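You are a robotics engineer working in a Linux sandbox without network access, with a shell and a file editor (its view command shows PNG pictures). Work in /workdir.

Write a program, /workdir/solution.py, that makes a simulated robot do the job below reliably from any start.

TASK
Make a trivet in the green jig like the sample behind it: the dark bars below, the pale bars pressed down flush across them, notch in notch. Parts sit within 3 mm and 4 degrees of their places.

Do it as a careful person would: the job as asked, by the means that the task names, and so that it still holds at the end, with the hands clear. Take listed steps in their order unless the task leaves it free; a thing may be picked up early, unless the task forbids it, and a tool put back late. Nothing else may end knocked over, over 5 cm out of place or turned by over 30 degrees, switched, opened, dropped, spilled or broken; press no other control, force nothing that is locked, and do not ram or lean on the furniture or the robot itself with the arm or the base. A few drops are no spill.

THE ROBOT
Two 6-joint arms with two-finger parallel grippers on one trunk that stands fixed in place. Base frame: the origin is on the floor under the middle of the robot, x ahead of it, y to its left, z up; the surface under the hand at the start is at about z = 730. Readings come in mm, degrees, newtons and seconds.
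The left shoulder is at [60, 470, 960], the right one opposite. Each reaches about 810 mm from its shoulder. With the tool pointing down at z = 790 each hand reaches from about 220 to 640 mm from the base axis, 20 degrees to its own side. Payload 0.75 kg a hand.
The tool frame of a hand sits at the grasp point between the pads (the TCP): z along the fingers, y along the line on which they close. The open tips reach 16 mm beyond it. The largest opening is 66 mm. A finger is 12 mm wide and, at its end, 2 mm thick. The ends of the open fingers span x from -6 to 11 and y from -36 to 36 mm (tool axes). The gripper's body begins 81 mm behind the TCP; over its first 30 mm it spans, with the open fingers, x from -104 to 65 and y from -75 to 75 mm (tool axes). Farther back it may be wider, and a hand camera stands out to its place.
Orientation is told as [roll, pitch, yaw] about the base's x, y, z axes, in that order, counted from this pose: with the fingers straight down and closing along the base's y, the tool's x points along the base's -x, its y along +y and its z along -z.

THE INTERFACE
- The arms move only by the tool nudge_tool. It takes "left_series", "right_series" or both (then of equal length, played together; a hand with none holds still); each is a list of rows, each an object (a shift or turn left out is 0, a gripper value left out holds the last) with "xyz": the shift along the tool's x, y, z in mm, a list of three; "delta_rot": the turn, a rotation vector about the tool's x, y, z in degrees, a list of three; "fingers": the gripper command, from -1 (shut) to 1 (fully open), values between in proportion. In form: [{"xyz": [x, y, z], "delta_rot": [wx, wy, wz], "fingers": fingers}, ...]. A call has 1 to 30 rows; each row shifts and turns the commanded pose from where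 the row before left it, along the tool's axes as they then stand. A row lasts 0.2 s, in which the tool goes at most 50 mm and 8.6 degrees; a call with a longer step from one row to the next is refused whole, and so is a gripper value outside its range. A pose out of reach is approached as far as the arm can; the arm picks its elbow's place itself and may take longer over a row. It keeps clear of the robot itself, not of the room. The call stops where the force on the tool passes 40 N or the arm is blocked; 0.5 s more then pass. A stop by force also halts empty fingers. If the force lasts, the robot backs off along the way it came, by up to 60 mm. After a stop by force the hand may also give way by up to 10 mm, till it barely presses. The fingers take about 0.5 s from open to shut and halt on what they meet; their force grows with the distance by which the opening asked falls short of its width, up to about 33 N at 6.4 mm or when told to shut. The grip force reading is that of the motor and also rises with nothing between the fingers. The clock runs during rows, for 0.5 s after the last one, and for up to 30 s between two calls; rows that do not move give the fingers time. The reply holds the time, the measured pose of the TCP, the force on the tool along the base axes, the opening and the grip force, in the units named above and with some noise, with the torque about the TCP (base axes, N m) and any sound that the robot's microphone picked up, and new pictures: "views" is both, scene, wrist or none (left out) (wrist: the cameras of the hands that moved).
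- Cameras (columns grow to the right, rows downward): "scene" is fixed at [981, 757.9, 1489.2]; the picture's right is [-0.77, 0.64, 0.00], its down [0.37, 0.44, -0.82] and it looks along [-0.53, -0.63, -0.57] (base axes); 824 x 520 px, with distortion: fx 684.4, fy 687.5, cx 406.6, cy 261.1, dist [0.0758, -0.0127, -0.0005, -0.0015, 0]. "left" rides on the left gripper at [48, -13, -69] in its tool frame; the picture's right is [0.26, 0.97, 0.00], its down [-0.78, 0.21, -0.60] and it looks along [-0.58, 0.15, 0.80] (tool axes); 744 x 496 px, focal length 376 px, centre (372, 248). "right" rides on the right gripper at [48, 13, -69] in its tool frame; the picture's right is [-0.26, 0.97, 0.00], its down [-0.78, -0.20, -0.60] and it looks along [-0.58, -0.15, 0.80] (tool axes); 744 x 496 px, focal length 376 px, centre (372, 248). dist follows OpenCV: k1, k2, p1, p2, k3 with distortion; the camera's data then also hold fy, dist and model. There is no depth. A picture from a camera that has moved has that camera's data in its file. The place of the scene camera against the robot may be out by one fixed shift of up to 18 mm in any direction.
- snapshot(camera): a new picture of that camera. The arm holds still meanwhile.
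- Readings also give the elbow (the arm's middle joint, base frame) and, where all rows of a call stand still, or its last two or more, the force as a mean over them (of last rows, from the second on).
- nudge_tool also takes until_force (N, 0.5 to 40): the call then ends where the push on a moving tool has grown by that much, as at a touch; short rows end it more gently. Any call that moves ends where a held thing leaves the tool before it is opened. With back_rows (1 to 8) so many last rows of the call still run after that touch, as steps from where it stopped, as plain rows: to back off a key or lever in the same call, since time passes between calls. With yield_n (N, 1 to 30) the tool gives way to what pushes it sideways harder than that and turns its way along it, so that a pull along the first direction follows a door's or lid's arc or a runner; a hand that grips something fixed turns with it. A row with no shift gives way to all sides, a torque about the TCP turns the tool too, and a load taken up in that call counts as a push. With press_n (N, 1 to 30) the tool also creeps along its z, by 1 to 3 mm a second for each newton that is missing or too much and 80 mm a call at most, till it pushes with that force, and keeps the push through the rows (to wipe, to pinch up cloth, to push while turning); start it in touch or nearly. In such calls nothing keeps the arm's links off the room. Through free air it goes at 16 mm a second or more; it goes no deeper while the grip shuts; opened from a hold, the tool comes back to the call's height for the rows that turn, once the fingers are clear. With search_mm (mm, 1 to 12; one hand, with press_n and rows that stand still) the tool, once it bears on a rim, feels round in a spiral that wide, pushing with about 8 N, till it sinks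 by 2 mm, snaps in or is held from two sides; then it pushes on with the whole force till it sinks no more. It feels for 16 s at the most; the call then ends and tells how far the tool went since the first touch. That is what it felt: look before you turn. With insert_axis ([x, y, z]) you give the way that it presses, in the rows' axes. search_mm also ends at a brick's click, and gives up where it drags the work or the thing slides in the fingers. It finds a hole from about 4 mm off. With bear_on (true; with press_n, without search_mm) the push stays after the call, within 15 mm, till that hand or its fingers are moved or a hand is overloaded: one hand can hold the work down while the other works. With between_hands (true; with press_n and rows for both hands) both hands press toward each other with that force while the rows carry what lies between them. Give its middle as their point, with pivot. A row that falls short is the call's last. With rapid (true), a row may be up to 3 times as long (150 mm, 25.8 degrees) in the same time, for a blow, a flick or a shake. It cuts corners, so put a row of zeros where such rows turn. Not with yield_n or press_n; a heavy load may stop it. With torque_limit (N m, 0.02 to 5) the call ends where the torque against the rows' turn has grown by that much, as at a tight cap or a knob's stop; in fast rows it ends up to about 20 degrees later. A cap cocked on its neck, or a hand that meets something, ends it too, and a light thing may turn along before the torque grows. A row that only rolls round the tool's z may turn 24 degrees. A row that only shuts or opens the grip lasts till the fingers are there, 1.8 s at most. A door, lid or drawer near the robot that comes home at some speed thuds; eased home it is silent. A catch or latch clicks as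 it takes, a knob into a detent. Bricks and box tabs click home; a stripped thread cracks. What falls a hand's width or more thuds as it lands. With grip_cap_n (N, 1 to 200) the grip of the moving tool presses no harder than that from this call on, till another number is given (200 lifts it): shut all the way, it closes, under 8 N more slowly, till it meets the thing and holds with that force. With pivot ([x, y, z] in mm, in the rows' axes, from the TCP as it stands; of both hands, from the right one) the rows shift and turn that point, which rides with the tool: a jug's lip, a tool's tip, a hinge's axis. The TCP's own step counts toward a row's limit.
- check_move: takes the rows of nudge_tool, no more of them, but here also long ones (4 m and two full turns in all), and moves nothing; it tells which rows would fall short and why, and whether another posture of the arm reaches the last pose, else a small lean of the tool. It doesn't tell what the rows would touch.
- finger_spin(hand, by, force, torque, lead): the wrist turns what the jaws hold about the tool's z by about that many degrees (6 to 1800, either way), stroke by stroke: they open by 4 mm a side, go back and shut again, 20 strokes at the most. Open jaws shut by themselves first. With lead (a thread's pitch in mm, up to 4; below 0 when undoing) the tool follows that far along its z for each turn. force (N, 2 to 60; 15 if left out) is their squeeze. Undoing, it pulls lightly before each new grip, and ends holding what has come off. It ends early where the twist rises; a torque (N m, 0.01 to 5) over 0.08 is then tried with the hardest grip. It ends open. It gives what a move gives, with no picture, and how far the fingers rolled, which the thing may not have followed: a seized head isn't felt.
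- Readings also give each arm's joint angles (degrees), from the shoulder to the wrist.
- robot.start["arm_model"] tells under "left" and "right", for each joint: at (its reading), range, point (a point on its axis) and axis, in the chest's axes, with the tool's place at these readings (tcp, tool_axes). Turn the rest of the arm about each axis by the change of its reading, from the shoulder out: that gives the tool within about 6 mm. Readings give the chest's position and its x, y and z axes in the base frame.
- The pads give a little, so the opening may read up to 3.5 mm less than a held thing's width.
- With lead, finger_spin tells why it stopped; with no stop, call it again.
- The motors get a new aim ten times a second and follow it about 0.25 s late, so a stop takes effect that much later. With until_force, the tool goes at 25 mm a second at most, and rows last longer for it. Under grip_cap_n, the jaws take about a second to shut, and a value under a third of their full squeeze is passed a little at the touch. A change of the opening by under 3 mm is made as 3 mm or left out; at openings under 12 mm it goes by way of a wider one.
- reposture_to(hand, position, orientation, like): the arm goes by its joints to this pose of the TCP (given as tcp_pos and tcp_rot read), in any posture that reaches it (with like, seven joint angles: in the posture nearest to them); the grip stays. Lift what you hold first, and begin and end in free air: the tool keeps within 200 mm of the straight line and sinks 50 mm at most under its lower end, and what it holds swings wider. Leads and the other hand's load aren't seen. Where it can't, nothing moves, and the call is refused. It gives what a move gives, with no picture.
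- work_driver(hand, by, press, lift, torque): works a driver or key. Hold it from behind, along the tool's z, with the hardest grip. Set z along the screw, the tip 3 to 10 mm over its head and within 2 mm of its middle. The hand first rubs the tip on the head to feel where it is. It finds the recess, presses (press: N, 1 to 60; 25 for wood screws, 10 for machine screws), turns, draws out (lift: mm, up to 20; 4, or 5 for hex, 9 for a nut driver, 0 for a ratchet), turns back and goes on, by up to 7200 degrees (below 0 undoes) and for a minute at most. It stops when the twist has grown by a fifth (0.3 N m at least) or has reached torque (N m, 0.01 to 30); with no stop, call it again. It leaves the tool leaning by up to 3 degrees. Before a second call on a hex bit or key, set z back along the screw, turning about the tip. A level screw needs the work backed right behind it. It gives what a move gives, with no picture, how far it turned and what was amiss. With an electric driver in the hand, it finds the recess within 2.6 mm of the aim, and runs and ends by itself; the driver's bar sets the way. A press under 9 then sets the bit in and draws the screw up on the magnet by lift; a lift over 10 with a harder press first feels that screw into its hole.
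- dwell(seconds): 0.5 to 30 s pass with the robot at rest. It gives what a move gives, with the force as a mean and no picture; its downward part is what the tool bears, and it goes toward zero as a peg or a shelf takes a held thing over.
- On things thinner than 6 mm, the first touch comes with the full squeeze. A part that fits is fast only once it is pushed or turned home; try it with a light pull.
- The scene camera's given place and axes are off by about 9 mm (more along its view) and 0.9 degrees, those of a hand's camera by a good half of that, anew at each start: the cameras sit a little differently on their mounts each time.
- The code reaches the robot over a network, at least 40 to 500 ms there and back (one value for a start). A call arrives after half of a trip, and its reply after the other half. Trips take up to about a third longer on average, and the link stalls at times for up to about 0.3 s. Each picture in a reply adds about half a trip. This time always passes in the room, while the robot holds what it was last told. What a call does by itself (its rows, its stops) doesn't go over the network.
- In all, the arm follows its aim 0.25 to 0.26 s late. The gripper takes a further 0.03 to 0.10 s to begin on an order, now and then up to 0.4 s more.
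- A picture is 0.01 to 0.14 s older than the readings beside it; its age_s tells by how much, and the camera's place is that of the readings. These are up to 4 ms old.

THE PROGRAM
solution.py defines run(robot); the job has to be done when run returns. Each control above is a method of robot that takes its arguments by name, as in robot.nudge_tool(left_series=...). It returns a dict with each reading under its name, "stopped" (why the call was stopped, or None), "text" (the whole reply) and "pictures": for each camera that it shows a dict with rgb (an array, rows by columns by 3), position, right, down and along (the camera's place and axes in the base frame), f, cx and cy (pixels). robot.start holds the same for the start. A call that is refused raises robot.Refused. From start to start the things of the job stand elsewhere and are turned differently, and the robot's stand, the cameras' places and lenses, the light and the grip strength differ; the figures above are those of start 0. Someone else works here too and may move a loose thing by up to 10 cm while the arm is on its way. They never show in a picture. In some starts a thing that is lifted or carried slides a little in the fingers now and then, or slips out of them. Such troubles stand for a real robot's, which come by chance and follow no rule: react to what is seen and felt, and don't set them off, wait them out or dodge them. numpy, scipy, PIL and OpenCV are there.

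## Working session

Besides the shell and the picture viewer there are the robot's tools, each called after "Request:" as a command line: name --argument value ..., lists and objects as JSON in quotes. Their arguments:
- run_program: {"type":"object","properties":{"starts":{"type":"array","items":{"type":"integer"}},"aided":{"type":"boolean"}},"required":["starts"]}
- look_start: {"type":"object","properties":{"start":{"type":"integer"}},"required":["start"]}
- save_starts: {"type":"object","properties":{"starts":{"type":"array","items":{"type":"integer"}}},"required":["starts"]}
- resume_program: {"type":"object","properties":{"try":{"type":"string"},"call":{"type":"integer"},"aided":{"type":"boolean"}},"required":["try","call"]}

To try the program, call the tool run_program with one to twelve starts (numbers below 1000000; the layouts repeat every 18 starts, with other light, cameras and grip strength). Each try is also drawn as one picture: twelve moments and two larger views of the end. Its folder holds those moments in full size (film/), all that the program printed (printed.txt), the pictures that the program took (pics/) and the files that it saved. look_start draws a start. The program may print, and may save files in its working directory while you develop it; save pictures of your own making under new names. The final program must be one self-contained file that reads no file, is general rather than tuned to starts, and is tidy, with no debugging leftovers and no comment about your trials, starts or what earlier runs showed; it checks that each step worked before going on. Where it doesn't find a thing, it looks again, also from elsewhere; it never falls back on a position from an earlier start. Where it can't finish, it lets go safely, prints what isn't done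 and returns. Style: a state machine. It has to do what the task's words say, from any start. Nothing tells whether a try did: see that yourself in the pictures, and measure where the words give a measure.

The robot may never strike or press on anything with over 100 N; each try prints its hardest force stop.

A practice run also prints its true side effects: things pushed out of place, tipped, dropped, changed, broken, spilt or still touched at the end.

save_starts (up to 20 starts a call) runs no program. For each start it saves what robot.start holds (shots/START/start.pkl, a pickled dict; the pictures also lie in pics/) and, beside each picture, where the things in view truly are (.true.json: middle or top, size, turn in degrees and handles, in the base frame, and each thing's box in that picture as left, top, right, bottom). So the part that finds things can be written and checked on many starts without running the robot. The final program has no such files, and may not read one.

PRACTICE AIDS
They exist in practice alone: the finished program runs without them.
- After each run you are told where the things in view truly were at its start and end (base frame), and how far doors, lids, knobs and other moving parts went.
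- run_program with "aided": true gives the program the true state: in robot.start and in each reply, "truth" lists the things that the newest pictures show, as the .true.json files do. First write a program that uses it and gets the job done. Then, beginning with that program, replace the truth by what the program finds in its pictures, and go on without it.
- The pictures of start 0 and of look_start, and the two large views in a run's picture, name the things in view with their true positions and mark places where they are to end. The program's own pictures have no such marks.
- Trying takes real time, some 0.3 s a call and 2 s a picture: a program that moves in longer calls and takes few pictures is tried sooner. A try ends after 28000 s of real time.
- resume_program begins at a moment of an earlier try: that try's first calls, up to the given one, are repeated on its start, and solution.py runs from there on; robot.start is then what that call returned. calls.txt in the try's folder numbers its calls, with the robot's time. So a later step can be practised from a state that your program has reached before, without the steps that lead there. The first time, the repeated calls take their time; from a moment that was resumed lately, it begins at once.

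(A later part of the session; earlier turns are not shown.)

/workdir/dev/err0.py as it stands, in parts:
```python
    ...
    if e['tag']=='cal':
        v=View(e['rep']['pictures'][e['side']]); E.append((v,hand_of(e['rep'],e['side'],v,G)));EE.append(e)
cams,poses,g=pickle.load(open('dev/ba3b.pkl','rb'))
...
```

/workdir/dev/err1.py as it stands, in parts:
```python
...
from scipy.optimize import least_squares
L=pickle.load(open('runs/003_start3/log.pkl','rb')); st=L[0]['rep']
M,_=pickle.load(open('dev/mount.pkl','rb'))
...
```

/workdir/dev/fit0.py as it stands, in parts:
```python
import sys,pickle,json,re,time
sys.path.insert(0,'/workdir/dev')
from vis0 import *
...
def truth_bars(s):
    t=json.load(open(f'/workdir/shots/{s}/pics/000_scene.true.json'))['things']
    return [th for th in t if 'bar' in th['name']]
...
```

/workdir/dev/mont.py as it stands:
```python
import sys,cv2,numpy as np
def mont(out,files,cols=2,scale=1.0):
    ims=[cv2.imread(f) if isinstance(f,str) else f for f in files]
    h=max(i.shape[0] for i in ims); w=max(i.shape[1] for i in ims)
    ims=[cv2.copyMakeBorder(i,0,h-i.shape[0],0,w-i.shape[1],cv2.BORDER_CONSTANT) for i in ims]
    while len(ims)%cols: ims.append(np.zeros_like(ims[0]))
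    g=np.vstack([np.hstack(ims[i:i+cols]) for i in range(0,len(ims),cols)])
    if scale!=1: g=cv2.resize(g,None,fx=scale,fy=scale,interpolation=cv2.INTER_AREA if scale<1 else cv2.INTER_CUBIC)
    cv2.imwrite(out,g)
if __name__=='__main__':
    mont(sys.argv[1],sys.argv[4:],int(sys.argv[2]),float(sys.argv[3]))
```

```bash
mkdir -p /workdir/src; cd /workdir/src; cat > a_head.py <<'EOF'
"""Builds the cross-lap trivet in the green jig.

Lengths are in mm and angles in radians. Poses are 4 x 4 matrices in the base frame.
"""
import itertools

import cv2
import numpy as np
from scipy.spatial import ConvexHull
from scipy.spatial.transform import Rotation

DEG = np.pi / 180
SIDES = ("left", "right")
TABLE, GREEN, WHITE, DARK, PALE, BLACK = range(6)
HIDDEN = -1

TABLE_Z = 730.0
PLATE_HALF = np.array([127.7, 111.8])
PLATE_HEIGHT = 12.0
HOLDER_HEIGHT = 8.2
PITCH = 38.0
BAR_WIDTH, BAR_HEIGHT = 14.0, 18.0
NOTCH_WIDTH, NOTCH_CHAMFER = 15.0, 1.5
LANE_LENGTHS = (124.0, 190.0, 218.0, 190.0, 124.0)
FINGERTIP = np.array([3.7, 0.0, 16.0])
FULL_OPENING = 66.0


# ---------------------------------------------------------------- poses

def turn(vector):
    return cv2.Rodrigues(np.asarray(vector, float))[0]


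def turn_vector(rotation):
    return Rotation.from_matrix(rotation).as_rotvec()


def pose(rotation=np.eye(3), place=(0, 0, 0)):
    result = np.eye(4)
    result[:3, :3], result[:3, 3] = rotation, place
    return result


def flat_pose(x, y, z, yaw=0.0):
    return pose(turn([0, 0, yaw]), (x, y, z))


def inverse(frame):
    return pose(frame[:3, :3].T, -frame[:3, :3].T @ frame[:3, 3])


def carry(frame, points):
    return np.asarray(points) @ frame[:3, :3].T + frame[:3, 3]


def nudged(frame, twist):
    """The frame shifted by twist[:3] and turned about its own origin by twist[3:]."""
    return pose(turn(twist[3:]) @ frame[:3, :3], frame[:3, 3] + twist[:3])


def raised(frame, height):
    return pose(frame[:3, :3], frame[:3, 3] + [0, 0, height])


def twist_between(start, end):
    return np.r_[end[:3, 3] - start[:3, 3], turn_vector(end[:3, :3] @ start[:3, :3].T)]


def lever(arm):
    """Matrix that moves the reference point of a twist by `arm`."""
    x, y, z = arm
    result = np.eye(6)
    result[:3, 3:] = [[0, z, -y], [-z, 0, x], [y, -x, 0]]
    return result


def spread(shift, angle):
    """Six standard deviations from those of the shift (mm) and of the turn (degrees)."""
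    return np.r_[np.ones(3) * shift, np.ones(3) * angle * DEG]


EOF
cat > b_shapes.py <<'EOF'
# ---------------------------------------------------------------- shapes

class Solid:
    """A union of convex pieces of one material, with points sampled along their edges."""

    def __init__(self, material, pieces):
        self.material = material
        self.pieces = []
        samples = []
        for corners in map(np.array, pieces):
            planes = np.unique(ConvexHull(corners).equations.round(5) + 0.0, axis=0)
            self.pieces.append((corners, planes))
            touching = np.abs(corners @ planes[:, :3].T + planes[:, 3]) < 0.01
            for i, j in itertools.combinations(range(len(corners)), 2):
                faces = planes[touching[i] & touching[j], :3]
                if len(faces) < 2 or material == HIDDEN:
                    continue
                edge = corners[j] - corners[i]
                length = np.linalg.norm(edge)
                count = max(1, int(length))
                rank = np.arange(count)
                points = corners[i] + np.outer((rank + 0.5) / count, edge)
                shared = np.tile(np.r_[edge / length, faces[0], faces[-1]], (count, 1))
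                samples.append(np.c_[points, shared, rank - count // 2])
        samples = np.vstack(samples) if samples else np.zeros((0, 13))
        self.points, self.tangents, self.face_a, self.face_b, rank = np.hsplit(samples, [3, 6, 9, 12])
        self.rank = rank[:, 0]


def block(xs, ys, zs):
    return list(itertools.product(xs, ys, zs))


def plate_solid():
    rim = ((0, -PLATE_HEIGHT), (0, -0.8), (0.8, 0))
    return Solid(GREEN, [[(sx * (PLATE_HALF[0] - inset), sy * (PLATE_HALF[1] - inset), z)
                          for sx in (-1, 1) for sy in (-1, 1) for inset, z in rim]])


def holders_solid():
    def wall(thickness):
        return (0, 0), (thickness, 0), (thickness, HOLDER_HEIGHT), (2, HOLDER_HEIGHT), (0, HOLDER_HEIGHT - 3)

    pieces = []
    for (lane, length), sx in itertools.product(enumerate(LANE_LENGTHS), (-1, 1)):
        y, end = (lane - 2) * PITCH, length / 2 + 0.4
        pieces.append([(sx * (end + u), y + v, z) for u, z in wall(5.2) for v in (-11.5, 11.5)])
        pieces += [[(sx * x, y + sy * (7.3 + u), z) for u, z in wall(4.2) for x in (end - 8, end)]
                   for sy in (-1, 1)]
    return Solid(WHITE, pieces)


def notch_places(length):
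    count = 3 if length < 150 else 5
    return (np.arange(count) - count // 2) * PITCH


def bar_solid(material, length):
    """A bar along x, about its middle, with the notches toward +z."""
    faces, top, cut = (-BAR_WIDTH / 2, BAR_WIDTH / 2), BAR_HEIGHT / 2, NOTCH_CHAMFER
    notches = notch_places(length)
    pieces = [block((-length / 2, length / 2), faces, (-top, 0))]
    for a, b in zip(np.r_[-length / 2, notches + NOTCH_WIDTH / 2], np.r_[notches - NOTCH_WIDTH / 2, length / 2]):
        profile = [(a, 0), (b, 0)]
        profile += [(a, top)] if a == -length / 2 else [(a, top - cut), (a + cut, top)]
        profile += [(b, top)] if b == length / 2 else [(b, top - cut), (b - cut, top)]
        pieces.append([(x, y, z) for x, z in profile for y in faces])
    return Solid(material, pieces)


FINGER = np.array(block((-1.2, 8.7), (0, 1.8), [16]) + block((-21.8, 20.3), (5.7, 27.4), [-42]))
KNUCKLE = np.array([(x, y, z) for x, z in ((16, -33), (29, -42), (33, -60), (-26, -60), (-19, -36))
                    for y in (3, 32)])
FINGER_SOLIDS = {sign: (Solid(BLACK, [FINGER * [1, sign, 1]]), Solid(HIDDEN, [KNUCKLE * [1, sign, 1]]))
                 for sign in (-1, 1)}
PALM_SOLID = Solid(HIDDEN, [block((-55, 65), (-80, 80), (-150, -78)), block((-110, -40), (-35, 35), (-160, -78)),
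                            block((-45, 45), (-45, 45), (-240, -78))])
LINK_SOLID = Solid(HIDDEN, [block((-45, 45), (-45, 45), (-45, 350))])


EOF
cat > c_pictures.py <<'EOF'
# ---------------------------------------------------------------- pictures

class View:
    """One picture. Image points are kept as x / z and y / z in the camera's frame."""

    def __init__(self, camera, picture):
        self.camera = camera
        self.rgb = picture["rgb"].astype(np.float32)
        self.size = np.array(self.rgb.shape[1::-1])
        self.focal = picture["f"]
        self.scale = np.array([picture["f"], picture.get("fy", picture["f"])])
        self.centre = np.array([picture["cx"], picture["cy"]]) - 0.5
        self.distortion = picture.get("dist")

    def pixels(self, spots):
        if self.distortion is not None:
            k1, k2, p1, p2, k3 = self.distortion
            x, y = spots[..., 0], spots[..., 1]
            r2 = np.minimum(x * x + y * y, 2.0)
            gain = 1 + r2 * (k1 + r2 * (k2 + r2 * k3))
            spots = np.stack([x * gain + 2 * p1 * x * y + p2 * (r2 + 2 * x * x),
                              y * gain + p1 * (r2 + 2 * y * y) + 2 * p2 * x * y], -1)
        return spots * self.scale + self.centre

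    def shows(self, spots, margin=5):
        pixels = self.pixels(spots)
        return ((pixels > margin) & (pixels < self.size - 1 - margin)).all(-1)

    def colours(self, spots):
        pixels = self.pixels(spots).astype(np.float32)
        return cv2.remap(self.rgb, pixels[..., 0], pixels[..., 1], cv2.INTER_LINEAR,
                         borderMode=cv2.BORDER_REPLICATE)


def told_pose(picture):
    axes = np.array([picture["right"], picture["down"], picture["along"]]).T
    return pose(Rotation.from_matrix(axes).as_matrix(), picture["position"])


def above(value, level, softness):
    return 0.5 + 0.5 * np.tanh((value - level) / (2 * softness))


def likeness(colours):
    """How much each colour looks like each of the materials, from 0 to 1."""
    r, g, b = np.moveaxis(colours + 8, -1, 0)
    red, yellow, light = np.log(r / g), np.log(g / b), g - 8
    green = above(-red, 0.13, 0.03)
    brown = above(red, 0.16, 0.04) * above(-light, -110, 15)
    pale = above(red + yellow, 0.2, 0.04) * above(red, 0.02, 0.02) * above(light, 70, 12)
    grey = (1 - green) * (1 - brown) * (1 - pale)
    dark = np.maximum(brown, 0.7 * above(-light, -25, 5) * (1 - green))
    black = above(-light, -70, 8) * (1 - brown) * above(red, -0.25, 0.04)
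    return np.stack([grey * above(light, 45, 8), green, grey * above(light, 90, 15), dark, pale, black], -1)


def cast_rays(spots, things):
    """Material, depth and index of the nearest of `things` (solid, pose in the camera) at each spot."""
    rays = np.c_[spots, np.ones(len(spots))]
    depth, index = np.full(len(spots), 1e9), np.full(len(spots), -1)
    for number, (solid, frame) in enumerate(things):
        for corners, planes in solid.pieces:
            corners = carry(frame, corners)
            if corners[:, 2].max() < 1:
                continue
            near = np.arange(len(spots))
            if corners[:, 2].min() > 1:
                outline = corners[:, :2] / corners[:, 2:]
                (x0, y0), (x1, y1) = outline.min(0), outline.max(0)
                near = near[(rays[:, 0] > x0) & (rays[:, 0] < x1) & (rays[:, 1] > y0) & (rays[:, 1] < y1)]
                if not len(near):
                    continue
            normals = planes[:, :3] @ frame[:3, :3].T
            slope = normals @ rays[near].T + 1e-12
            crossing = (normals @ frame[:3, 3] - planes[:, 3])[:, None] / slope
            enter = np.where(slope < 0, crossing, -1e9).max(0)
            leave = np.where(slope > 0, crossing, 1e9).min(0)
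            hit = (enter < leave) & (enter > 0) & (enter < depth[near])
            depth[near[hit]], index[near[hit]] = enter[hit], number
    materials = np.array([solid.material for solid, _ in things] + [TABLE])
    return materials[index], depth, index


class Outline:
    """The points where the chosen things should show an edge against another material."""

    ALIKE = ((TABLE, WHITE), (DARK, BLACK), (WHITE, PALE))

    def __init__(self, view, things, chosen, spacing=5.0):
        found = np.vstack([self.rim(view, things[number], number, spacing) for number in chosen])
        points, normals, owner = found[:, :3], found[:, 3:5], found[:, 5].astype(int)
        inner = np.array([solid.material for solid, _ in things])[owner]
        steps = np.array([-2.5, -0.2, 0.2, 2.5])[:, None, None] / view.focal
        probes = points[:, :2] / points[:, 2:] + steps * normals
        material, depth, index = (a.reshape(4, -1) for a in cast_rays(probes.reshape(-1, 2), things))
        outer = material[2]
        keep = ((index[1] == owner) & (material[0] == inner) & (outer != inner) & (material[3] == outer)
                & (outer != HIDDEN) & (depth[2] > 0.99 * points[:, 2] - 0.5))
        for a, b in self.ALIKE:
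            keep &= ~((inner == a) & (outer == b) | (inner == b) & (outer == a))
        self.view = view
        self.points, self.normals, self.owner = points[keep], normals[keep], owner[keep]
        self.inner, self.outer = inner[keep], outer[keep]

    @staticmethod
    def rim(view, thing, number, spacing):
        solid, frame = thing
        eye = inverse(frame)[:3, 3] - solid.points
        facing_a, facing_b = (eye * solid.face_a).sum(1), (eye * solid.face_b).sum(1)
        points = carry(frame, solid.points)
        on_rim = (facing_a * facing_b < 0) & (points[:, 2] > 15)
        points = points[on_rim]
        spots = points[:, :2] / points[:, 2:]

        def in_picture(directions):
            directions = directions[on_rim] @ frame[:3, :3].T
            return (directions[:, :2] - spots * directions[:, 2:]) / points[:, 2:]

        along = in_picture(solid.tangents)
        stretch = np.linalg.norm(along, axis=1) + 1e-9
        normals = along[:, ::-1] * [-1, 1] / stretch[:, None]
        normals *= np.sign((normals * in_picture(solid.face_a + solid.face_b)).sum(1))[:, None]
        stride = np.clip(np.round(spacing / (stretch * view.focal)), 1, 30)
        keep = view.shows(spots) & (solid.rank[on_rim] % stride == 0)
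        return np.c_[points, normals, np.full(len(points), number)][keep]

    def sensitivity(self, camera):
        """Pixels that each point moves along its normal per twist about the camera, in base axes."""
        depth = self.points[:, 2:]
        slope = np.c_[self.normals, -(self.normals * self.points[:, :2]).sum(1, keepdims=True) / depth]
        slope = slope / depth * self.view.focal @ camera[:3, :3].T
        return np.c_[slope, np.cross(self.points @ camera[:3, :3].T, slope)]

    def seek(self, reach):
        """Offset in pixels and quality of the best matching edge within `reach` of each point."""
        count = len(self.points)
        if not count:
            return np.zeros(0), np.zeros(0)
        reach = (np.ones(count) * reach)[:, None]
        widest = int(np.ceil(reach.max()))
        steps = np.arange(-widest - 4.0, widest + 5.0)
        normals = self.normals[:, None] / self.view.focal
        line = (self.points[:, :2] / self.points[:, 2:])[:, None] + steps[:, None] * normals
        sideways = normals[..., ::-1] * [1, -1]
        colours = sum(self.view.colours(line + k * sideways) for k in (-1, 0, 1)) / 3
        rows, like = np.arange(count), likeness(colours)
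        inside, outside = like[rows, :, self.inner], like[rows, :, self.outer]
        finger = self.inner == BLACK
        outside[finger] = above(colours[finger, :, 1], 70, 8)
        fitting = (inside[:, 1:-7] + inside[:, 2:-6]) * (outside[:, 6:-2] + outside[:, 7:-1]) / 4
        contrast = np.linalg.norm(colours[:, 4:-2] - colours[:, 2:-4], axis=2)
        before, here, after = contrast[:, :-2], contrast[:, 1:-1], contrast[:, 2:]
        steps = steps[4:-4]
        quality = fitting * (here >= before) * (here >= after) * here / (here + 25) * (np.abs(steps) <= reach)
        best = (quality * np.exp(-0.5 * (steps / (reach + 1)) ** 2)).argmax(1)
        before, here, after, quality = (a[rows, best] for a in (before, here, after, quality))
        fraction = np.clip(0.5 * (before - after) / np.minimum(before - 2 * here + after, -1e-6), -0.5, 0.5)
        return steps[best] + fraction, np.where(quality > 0.15, quality, 0.0)


EOF
cat > d_belief.py <<'EOF'
# ---------------------------------------------------------------- what is believed

class Belief:
    """One Gaussian over the errors of all uncertain quantities."""

    def __init__(self):
        self.quantities = []
        self.covariance = np.zeros((0, 0))

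    def add(self, quantity, deviations):
        first = len(self.covariance)
        quantity.slot = slice(first, first + len(deviations))
        self.quantities.append(quantity)
        self.covariance = np.pad(self.covariance, (0, len(deviations)))
        self.loosen(quantity, deviations)
        return quantity

    def loosen(self, quantity, deviations, keep=1.0):
        """Keeps that share of the quantity's present error and adds fresh uncertainty."""
        self.covariance[quantity.slot] *= keep
        self.covariance[:, quantity.slot] *= keep
        self.covariance[quantity.slot, quantity.slot] += np.diag(np.square(deviations))

    def deviations(self, quantity):
        return np.sqrt(np.abs(np.diag(self.covariance)[quantity.slot]))

    def correct(self, change):
        for quantity in self.quantities:
            quantity.correct(change[quantity.slot])

    def saved(self):
        return self.covariance.copy(), [quantity.value.copy() for quantity in self.quantities]

    def restore(self, saved):
        self.covariance = saved[0].copy()
        for quantity, value in zip(self.quantities, saved[1]):
            quantity.value = value.copy()


class Numbers:
    def __init__(self, count):
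        self.value = np.zeros(count)

    def correct(self, change):
        self.value = self.value + change


class Body:
    """An uncertain pose, in the base frame or in the tool frame of the arm that carries it."""

    def __init__(self, value, solids=(), arm=None):
        self.value, self.solids, self.arm = value, solids, arm

    def correct(self, change):
        self.value = nudged(self.value, change)

    @property
    def pose(self):
        return self.arm.tool @ self.value if self.arm else self.value

    def motion(self, point, size):
        """Its twist about `point` per error of the believed quantities."""
        result = self.arm.motion(point, size) if self.arm else np.zeros((6, size))
        axes = self.arm.tool[:3, :3] if self.arm else np.eye(3)
        result[:, self.slot] += lever(point - self.pose[:3, 3]) @ np.kron(np.eye(2), axes)
        return result


class Bar(Body):
    def __init__(self, material, length):
        super().__init__(np.eye(4), (bar_solid(material, length),))
        self.material, self.length = material, length
        self.known = False
        self.lane = None
        self.name = "%s %d mm bar" % ("dark" if material == DARK else "pale", length)


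EOF
cat > e_arm.py <<'EOF'
# ---------------------------------------------------------------- arms

class Chain:
    """The kinematics of one arm, as its readings count."""

    JOINTS = [0, 1, 3, 4, 5, 6]

    def __init__(self, start, side):
        model, chest = start["arm_model"][side], np.array(start["chest position"]).round()
        self.home = np.array(model["at"])[self.JOINTS] * DEG
        self.limits = np.array(model["range"])[self.JOINTS] * DEG
        self.points = np.array(model["point"])[self.JOINTS] + chest
        axes = np.array(model["axis"])[self.JOINTS]
        self.axes = axes / np.linalg.norm(axes, axis=1)[:, None]
        self.tool = pose(Rotation.from_matrix(np.array(model["tool_axes"]).T).as_matrix(), model["tcp"] + chest)
        self.shoulder = self.points[1]

    def solve(self, joints):
        """The tool's pose, the Jacobian at the TCP and a point on each joint's axis."""
        rotation, shift, axes, points = np.eye(3), np.zeros(3), [], []
        for axis, point, angle in zip(self.axes, self.points, joints - self.home):
            axes.append(rotation @ axis)
            points.append(rotation @ point + shift)
            rotation = rotation @ turn(axis * angle)
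            shift = points[-1] - rotation @ point
        tool, axes, points = pose(rotation, shift) @ self.tool, np.array(axes), np.array(points)
        return tool, np.vstack([np.cross(axes, tool[:3, 3] - points).T, axes.T]), points

    def forward(self, joints):
        return self.solve(joints)[0]

    def guess(self, tool):
        """Joint angles near those of the elbow-up posture for this pose; None beyond the arm's length."""
        upper, fore = (np.linalg.norm(self.points[b] - self.points[a]) for a, b in ((1, 2), (2, 4)))

        def angles(wrist):
            x, y, z = wrist - self.shoulder
            span = np.linalg.norm([x, y, z])
            bend = np.arccos(np.clip((span ** 2 - upper ** 2 - fore ** 2) / (2 * upper * fore), -1, 1))
            return np.array([np.arctan2(y, x) * self.axes[0, 2], np.arccos(z / span) - bend / 2, bend])

        wrist = tool[:3, 3] - np.linalg.norm(self.tool[:3, 3] - self.points[4]) * tool[:3, 2]
        if np.linalg.norm(wrist - self.shoulder) > upper + fore - 1:
            return None
        joints = np.r_[self.home[:3] + angles(wrist) - angles(self.points[4]), 0, np.pi / 2, 0]
        joints[4] = np.pi - joints[1] - joints[2]
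        level = self.forward(joints)
        x, y, _ = level[:3, :3].T @ tool[:3, 0]
        joints[5] = np.arctan2(y, x) * np.sign(self.axes[5] @ self.tool[:3, 2])
        return joints

    def backward(self, tool, joints=None):
        """Joint angles for this pose, or None."""
        joints = self.guess(tool) if joints is None else joints
        for _ in range(0 if joints is None else 25):
            now, jacobian, _ = self.solve(joints)
            step = np.linalg.lstsq(jacobian, twist_between(now, tool), rcond=None)[0]
            largest = np.abs(step).max()
            joints = joints + step / max(1.0, largest / 0.3)
            if largest < 1e-5:
                joints[5] = (joints[5] + np.pi) % (2 * np.pi) - np.pi
                return joints
        return None

    def slack(self, joints):
        """The least angle left to a joint's end, a stretched elbow or a straight wrist."""
        if joints is None:
            return -np.inf
        return min((joints - self.limits[:, 0]).min(), (self.limits[:, 1] - joints).min(),
                   (joints[2] - 20 * DEG) / 2, joints[4] - 12 * DEG)


class Stopped(Exception):
    """A move ended early."""


class Arm:
    """One arm: where its tool truly is, and moves that allow for its soft, sticking joints."""

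    WOBBLE = spread(0.7, 0.15)
    LAG = np.array([[-0.15, -1.6, -0.45, -0.25, -0.45, -0.3], [0.15, 0.5, 0.45, 0.25, 0.05, 0.3]]) * DEG
    STIFFNESS = np.array([80, 80, 80, 10, 10, 10]) * 1000.0

    def __init__(self, world, side):
        start, belief = world.robot.start, world.belief
        self.world, self.side = world, side
        self.chain = Chain(start, side)
        self.offsets = belief.add(Numbers(6), np.array([1, 1, 1, 3, 3, 3]) * DEG)
        self.sag = belief.add(Numbers(6), np.array([0, 0.5, 0.7, 0.7, 0.7, 0]) * DEG)
        self.wobble = belief.add(Numbers(6), self.WOBBLE)
        self.joints = self.chain.home
        self.read(start)
        mount = inverse(self.chain.forward(self.joints)) @ told_pose(start["pictures"][side])
        self.camera = belief.add(Body(mount, arm=self), spread(4.5, 0.4))
        self.aim = self.joints.copy()
        self.lag = self.LAG.copy()

    def read(self, reply):
        before = self.joints
        told = pose(Rotation.from_euler("xyz", reply[self.side + "_tcp_rot"], degrees=True).as_matrix()
                    @ np.diag([-1.0, 1.0, -1.0]), reply[self.side + "_tcp_pos"])
        coarse = np.array(reply[self.side + "_joint angles"])[Chain.JOINTS] * DEG
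        fine = self.chain.backward(told, coarse)
        self.joints = fine if fine is not None and np.abs(fine - coarse).max() < DEG else coarse
        self.opening = reply[self.side + "_grip_width"]
        self.force = np.array(reply.get(self.side + "_mean force", reply[self.side + "_contact_force"]))
        keep = 0.97 * np.exp(-np.linalg.norm(self.joints - before) / (30 * DEG))
        self.wobble.value = self.wobble.value * keep
        self.world.belief.loosen(self.wobble, self.WOBBLE * np.sqrt(1 - keep ** 2), keep)
        self.cached = None

    # Where the tool is.

    def load(self, joints):
        """Each joint's lever to the hand's weight, as a share of half a metre."""
        tool, jacobian, _ = self.chain.solve(joints)
        return -(lever(-110 * tool[:3, 2]) @ jacobian)[2] / 500

    def bent(self, joints):
        return self.offsets.value + self.sag.value * self.load(joints)

    def tool_at(self, joints):
        tool = self.chain.forward(joints + self.bent(joints))
        return nudged(raised(tool, self.world.stand.value[0]), self.wobble.value)

    @property
    def tool(self):
        return self.tool_at(self.joints)

    def joints_for(self, tool):
        """The readings at which the tool truly has this pose, or None."""
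        joints = self.chain.backward(raised(nudged(tool, -self.wobble.value), -self.world.stand.value[0]))
        return None if joints is None else joints - self.bent(joints - self.offsets.value)

    def slack(self, tool):
        return self.chain.slack(self.joints_for(tool))

    def motion(self, point, size):
        """The tool's twist about `point` per error of the believed quantities."""
        tool, jacobian, _ = self.chain.solve(self.joints + self.offsets.value)
        result = np.zeros((6, size))
        result[:, self.offsets.slot] = jacobian
        result[:, self.sag.slot] = jacobian * self.load(self.joints)
        result[:, self.wobble.slot] = np.eye(6)
        result[2, self.world.stand.slot] = 1
        return lever(point - tool[:3, 3]) @ result

    def fingers(self, part):
        return [(FINGER_SOLIDS[sign][part], self.tool @ pose(place=(0, sign * self.opening / 2, 0)))
                for sign in (-1, 1)]

    def bulk(self):
        """Rough shapes of the palm and the links, which hide things from other cameras."""
        points = self.chain.solve(self.joints + self.offsets.value)[2]
        shapes = [(PALM_SOLID, self.tool)]
        for a, b in ((points[1], points[2]), (points[2], points[4])):
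            rotation = Rotation.align_vectors([b - a], [[0, 0, 1]])[0].as_matrix()
            shapes.append((LINK_SOLID, pose(rotation, a)))
        return shapes

    # Moves.

    def send(self, path, opening=None, rest=1, **options):
        """Commands the joint angles in `path`, a row each, then `rest` rows that stand still."""
        rows, last = [], self.chain.forward(self.aim)
        for joints in path:
            tool = self.chain.forward(joints)
            step = inverse(last) @ tool
            rows.append({"xyz": step[:3, 3].tolist(), "delta_rot": (turn_vector(step[:3, :3]) / DEG).tolist()})
            last = tool
        rows += [{"xyz": [0, 0, 0]} for _ in range(rest)]
        if opening is not None:
            rows[0]["fingers"] = float(2 * opening / FULL_OPENING - 1)
        for first in range(0, len(rows), 30):
            reply = self.world.robot.nudge_tool(**{self.side + "_series": rows[first:first + 30]}, **options)
            self.world.read(reply)
            if reply["stopped"] or "out of reach" in reply["text"]:
                self.aim = self.joints.copy()
                raise Stopped(reply["stopped"] or "out of reach")
        if len(path):
            self.aim = path[-1]

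    def path_to(self, aim, pace):
        """Rows from the present aim to a new one, of at most `pace` mm, that do not dip between the two."""
        aim = np.clip(aim, self.chain.limits[:, 0] + 0.3 * DEG, self.chain.limits[:, 1] - 0.3 * DEG)
        aim[2] = max(aim[2], 16 * DEG)
        ends = [self.chain.forward(joints) for joints in (self.aim, aim)]
        count = int(max(np.linalg.norm(ends[1][:3, 3] - ends[0][:3, 3]) * 1.15 / pace,
                        np.abs(aim - self.aim).sum() / (7 * DEG), 0.01) + 0.999)
        path = []
        for share in np.arange(1, count + 1) / count:
            joints = self.aim + share * (aim - self.aim)
            tool, jacobian, _ = self.chain.solve(joints)
            dip = (1 - share) * ends[0][2, 3] + share * ends[1][2, 3] - tool[2, 3]
            joints[1] += max(dip, 0) / jacobian[2, 1]
            path.append(joints)
        return path

    def drive(self, joints, still=None, pace=30, learn=True, **options):
        """One move to these readings. Joints marked `still` are left at rest within their friction."""
        still = np.zeros(6, bool) if still is None else still
        forward, start = (joints > self.joints).astype(int), self.joints
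        lag = self.lag[forward, range(6)]
        self.send(self.path_to(np.where(still, start + self.lag.mean(0), joints + lag), pace), **options)
        if learn:
            miss = np.where(still, 0, self.aim - self.joints - lag)
            slid = np.abs(self.joints - start) > 0.12 * DEG
            self.lag[forward, range(6)] += np.where(slid, 0.5, 0.7) * miss
            self.lag[1 - forward, range(6)] += np.where(slid, 0.2, 0.0) * miss
            half = np.clip(np.diff(self.lag, axis=0), 0.5 * np.diff(self.LAG, axis=0), 3 * DEG) / 2
            self.lag = self.lag.mean(0) + half * [[-1], [1]]

    def move(self, tool, **options):
        joints = self.joints_for(tool)
        if joints is None:
            raise Stopped("out of reach")
        self.drive(joints, **options)

    def grip(self, opening, **options):
        self.send([], opening=opening, rest=3, **options)


EOF
cat > f_world.py <<'EOF'
# ---------------------------------------------------------------- the world as seen

class World:
    """The arms, cameras, jig and bars, kept up to date by matching their outlines to pictures."""

    def __init__(self, robot):
        self.robot = robot
        self.belief = Belief()
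        self.stand = self.belief.add(Numbers(1), [5.0])
        self.arms = {side: Arm(self, side) for side in SIDES}
        self.cameras = {side: arm.camera for side, arm in self.arms.items()}
        self.cameras["scene"] = self.belief.add(Body(told_pose(robot.start["pictures"]["scene"])), spread(13, 0.7))
        self.jig = self.belief.add(Body(np.eye(4), (plate_solid(), holders_solid())), np.zeros(6))
        self.bars = [self.belief.add(Bar(material, length), np.zeros(6))
                     for material in (DARK, PALE) for length in LANE_LENGTHS]

    def read(self, reply):
        for arm in self.arms.values():
            arm.read(reply)

    def snap(self, camera):
        reply = self.robot.snapshot(camera=camera)
        if "left_tcp_pos" in reply:
            self.read(reply)
        return View(camera, reply["pictures"][camera])

    def put(self, body, frame, deviations, arm=None):
        """Forgets where a body was and takes it to be about at `frame`."""
        body.value, body.arm, body.known = frame, arm, True
        self.belief.loosen(body, deviations, keep=0.0)

    def things(self, camera):
        """Everything known as (solid, pose in the camera), and what carries each of them."""
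        listed = [(solid, body.pose, body) for body in [self.jig] + [bar for bar in self.bars if bar.known]
                  for solid in body.solids]
        for side, arm in self.arms.items():
            listed += [(solid, frame, arm if side == camera else None) for solid, frame in arm.fingers(0)]
            listed += [(solid, frame, None) for solid, frame in arm.fingers(1) + arm.bulk() * (side != camera)]
        eye = inverse(self.cameras[camera].pose)
        return [(solid, eye @ frame) for solid, frame, _ in listed], [owner for _, _, owner in listed]

    def outline(self, view, owners=None, materials=None):
        """The expected outline of these owners, each point's owner and its pixels per believed error."""
        things, carriers = self.things(view.camera)
        chosen = [number for number, carrier in enumerate(carriers)
                  if carrier is not None and (owners is None or carrier in owners)
                  and (materials is None or things[number][0].material in materials)]
        outline = Outline(view, things, chosen or [0])
        camera, size = self.cameras[view.camera], len(self.belief.covariance)
        frame = camera.pose
        own, local = camera.motion(frame[:3, 3], size), outline.sensitivity(frame)
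        jacobian = np.zeros((len(local), size))
        for number in np.unique(outline.owner):
            rows = outline.owner == number
            jacobian[rows] = local[rows] @ (carriers[number].motion(frame[:3, 3], size) - own)
        return outline, np.array(carriers, object)[outline.owner], jacobian

    def absorb(self, views, owners=None, materials=None, widest=30):
        """Corrects the belief by these pictures, with an edge search that narrows from pass to pass."""
        prior = self.belief.covariance
        unit = np.eye(len(prior))
        total, doubt, limit = np.zeros(len(prior)), prior, widest
        for _ in range(9):
            parts = []
            for view in views:
                outline, _, jacobian = self.outline(view, owners, materials)
                reach = np.clip(3 * np.sqrt(np.abs((jacobian @ doubt * jacobian).sum(1))), 3, max(limit, 3))
                parts.append((jacobian, reach, *outline.seek(reach)))
            jacobian, reach, offset, quality = (np.concatenate(part) for part in zip(*parts))
            if not quality.any():
                return
            change = np.zeros(len(prior))
            for tightness in 0.75 ** np.arange(6):
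                scale = np.maximum(0.6, reach / 3 * tightness)
                weight = quality / (1 + ((offset - jacobian @ change) / scale) ** 2) / (2 * scale) ** 2
                information = jacobian.T @ (jacobian * weight[:, None])
                posterior = np.linalg.solve(unit + prior @ information, prior)
                change = posterior @ (jacobian.T @ (weight * (offset + jacobian @ total))) - total
            self.belief.correct(change)
            total += change
            if reach.max() <= 3 and np.abs(jacobian @ change).max() < 0.7:
                break
            limit = 0.65 * reach.max()
        self.belief.covariance = (posterior + posterior.T) / 2

    def support(self, view, owners=None):
        """For each owner in view: how many of its outline's points meet an edge, and how many it has."""
        outline, carriers, _ = self.outline(view, owners)
        offset, quality = outline.seek(3)
        met = (quality > 0) & (np.abs(offset) < 1.3)
        return {owner: (int(met[carriers == owner].sum()), int((carriers == owner).sum()))
                for owner in set(carriers)}


EOF
cd /workdir; cat > dev/lib.py <<'EOF'
import glob,pickle,json,sys,time
sys.path.insert(0,'/workdir/dev')
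for _f in sorted(glob.glob('/workdir/src/[a-z]_*.py')): exec(compile(open(_f).read(),_f,'exec'),globals())
exec(open('/workdir/dev/dbg.py').read(),globals())
from mont import mont
np.set_printoptions(suppress=True,linewidth=200,precision=2)
JIGS=[(420,-90),(470,-90),(520,60),(470,-40),(420,-140),(470,-140),(470,-40),(470,-40),(420,10),(470,-90),(420,10),(520,-40),(520,-40),(420,10),(470,-40),(470,-40),(520,-40),(520,10)]
class Fake:
    def __init__(s,start): s.start=start
def load_start(s): return pickle.load(open(f'/workdir/shots/{s}/start.pkl','rb'))
def truth_bars(s):
    t=json.load(open(f'/workdir/shots/{s}/pics/000_scene.true.json'))['things']
    return [th for th in t if 'bar' in th['name']]
ORDER=[2,1,3,0,4,7,6,8,5,9]
def put_truth(w,s,sig=2):
    for i,th in zip(ORDER,truth_bars(s)):
        T=flat_pose(*th['centre'],th['yaw']*DEG)
        if i>=5: T=T@pose(turn([np.pi,0,0]))
        w.put(w.bars[i],T,np.array([sig,sig,0,0,0,sig*DEG]))
EOF
cat > dev/dbg.py <<'EOF'
def draw(w,view,scale=1):
    im=cv2.resize(view.rgb[:,:,::-1].astype(np.uint8),None,fx=scale,fy=scale,interpolation=cv2.INTER_CUBIC)
    o,c,_=w.outline(view); off,q=o.seek(3)
    uv=(view.pixels(o.points[:,:2]/o.points[:,2:])+0.5)*scale-0.5
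    for p,d,c in zip(uv,off,q):
        cv2.circle(im,tuple(int(x) for x in p*16),14,(255,0,255) if c==0 else (0,255,0) if abs(d)<1.3 else (0,0,255),-1,cv2.LINE_AA,4)
    return im
def nm(o): return getattr(o,'name',None) and o.name[0]+o.name[5:8] or getattr(o,'side','jig')
def sup(w,view): return ' '.join(f'{nm(o)}:{a}/{b}' for o,(a,b) in sorted(w.support(view).items(),key=lambda t:nm(t[0])))
EOF
cat > dev/t1.py <<'EOF'
from lib import *
L=pickle.load(open('runs/003_start3/log.pkl','rb')); w=World(Fake(L[0]['rep']))
w.put(w.jig,flat_pose(475,-35,742),np.array([20,20,0,0,0,2*DEG]))
sc=[e for e in L if e['tag']=='scene'][0]['rep']; print(sc.keys())
v=View('scene',L[0]['rep']['pictures']['scene'])
w.absorb([v],[w.jig],[GREEN],40); w.absorb([v],[w.jig]); print(sup(w,v),w.jig.pose[:3,3])
first=set()
for e in L:
    if e['tag']!='cal': continue
    t=time.time(); s=e['side']; a=w.arms[s]; w.read(e['rep']); v=View(s,e['rep']['pictures'][s]); T0=a.camera.pose
    if s not in first:
        first.add(s); w.absorb([v],[a],None,50); w.absorb([v],[w.jig],[GREEN],80)
    w.absorb([v]); d=twist_between(T0,a.camera.pose)
    print(s,sup(w,v),d[:3],d[3:]/DEG,w.jig.pose[:3,3],round(time.time()-t,2))
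    if len(first)==1 and e is L[6+2]: 
        put_truth(w,3,8)
for a in w.arms.values(): print(a.offsets.value/DEG,a.sag.value/DEG,a.camera.value[:3,3],w.stand.value)
EOF
python3 dev/t1.py | cut -c1-230 | awk 'NR<12||(NR>22&&NR<30)||NR>44'
```

```text
dict_keys(['stopped', 'text', 'taken', 'pictures'])
jig:264/299 [471.46 -38.33 742.  ]
right jig:351/438 right:181/203 [-2.74 -4.48  0.37] [2.33 2.18 2.1 ] [463.46 -34.6  742.  ] 0.27
right jig:265/288 right:151/173 [-0.55 -0.03 -0.58] [ 0.11 -0.18 -0.1 ] [463.42 -34.31 742.  ] 0.1
right jig:377/393 right:182/202 [-0.45  0.29  0.47] [-0.01  0.06 -0.06] [463.05 -33.82 742.  ] 0.08
right jig:291/398 right:141/147 [ 0.09 -0.39 -0.22] [-0.06  0.09  0.03] [463.35 -34.04 742.  ] 0.08
right jig:310/406 right:189/203 [ 0.75 -0.54  0.13] [ 0.14  0.03 -0.05] [463.57 -34.25 742.  ] 0.06
right d190:68/70 d190:99/100 d218:95/95 jig:312/329 p124:33/35 p124:10/10 p218:36/36 right:2/71 [ 4.94 -3.75 -0.17] [ 0.12 -0.16 -0.3 ] [467.65 -38.06 742.  ] 0.22
right d190:52/80 d218:30/77 jig:348/462 p190:84/85 right:192/202 [-0.18 -0.01  0.13] [-0.07  0.   -0.04] [468.   -38.19 742.  ] 0.22
right d124:11/12 d190:24/63 d190:35/45 d218:12/54 jig:309/409 p190:25/25 right:147/161 [-0.01  0.01 -0.15] [ 0.06 -0.   -0.06] [468.2  -38.44 742.  ] 0.21
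right d124:10/11 d124:16/39 d190:35/88 d190:54/82 d218:28/81 jig:329/419 right:172/183 [ 0.06 -0.02  0.  ] [-0.02 -0.08 -0.1 ] [468.42 -38.66 742.  ] 0.22
right jig:125/127 p124:71/77 p124:92/102 p190:54/67 p218:56/64 right:193/201 [-0.49 -0.6   0.4 ] [-0.03 -0.01  0.03] [468.59 -38.9  742.  ] 0.11
right jig:50/64 p124:86/93 p124:46/48 right:141/148 [ 0.04 -0.07 -0.19] [-0.04  0.03  0.03] [468.59 -38.89 742.  ] 0.09
left d190:49/96 d218:14/17 jig:386/400 left:181/193 p190:74/89 p190:51/78 p218:80/100 [-3.53  4.34  1.23] [0.82 0.79 0.37] [468.78 -39.12 742.  ] 0.29
left d124:40/40 d190:147/150 d218:65/122 jig:220/232 left:168/169 p190:77/85 p218:23/36 [ 0.06 -0.18  0.29] [ 0.01 -0.09  0.03] [468.72 -39.13 742.  ] 0.14
left d190:83/110 d218:21/56 jig:396/416 left:179/193 p190:72/85 p190:45/52 p218:32/47 [-0.  -0.1  0.1] [-0.09  0.06  0.13] [468.15 -38.68 742.  ] 0.14
left d190:137/137 d218:39/39 jig:357/371 left:126/132 p124:56/57 p124:23/26 p218:16/18 [ 0.17  0.49 -0.33] [ 0.    0.01 -0.01] [468.24 -38.78 742.  ] 0.14
left d124:25/26 d190:64/138 d218:15/17 jig:388/399 left:187/194 p124:37/41 p190:106/120 p190:3/8 p218:75/94 [-0.12 -0.02 -0.18] [ 0.05 -0.07 -0.04] [468.44 -39.01 742.  ] 0.14
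left d124:71/73 d190:77/90 d190:70/73 d218:103/104 jig:17/17 left:176/176 [0.4  0.06 0.59] [ 0.08 -0.04  0.03] [467.87 -39.37 742.  ] 0.11
left d124:91/95 d190:58/83 d190:36/36 d218:24/24 jig:17/17 left:122/125 [0.23 0.12 0.31] [ 0.08 -0.05  0.02] [467.84 -39.38 742.  ] 0.11
[-0.33 -0.3   0.21  0.5   0.73 -0.4 ] [ 0.    0.28 -0.13 -0.11  0.07  0.  ] [ 51.38 -15.97 -71.49] [0.37]
[-1.03 -0.43  0.43  2.85  0.3  -3.84] [ 0.    0.13 -0.    0.04 -0.37  0.  ] [ 53.89  15.26 -69.46] [0.37]
```

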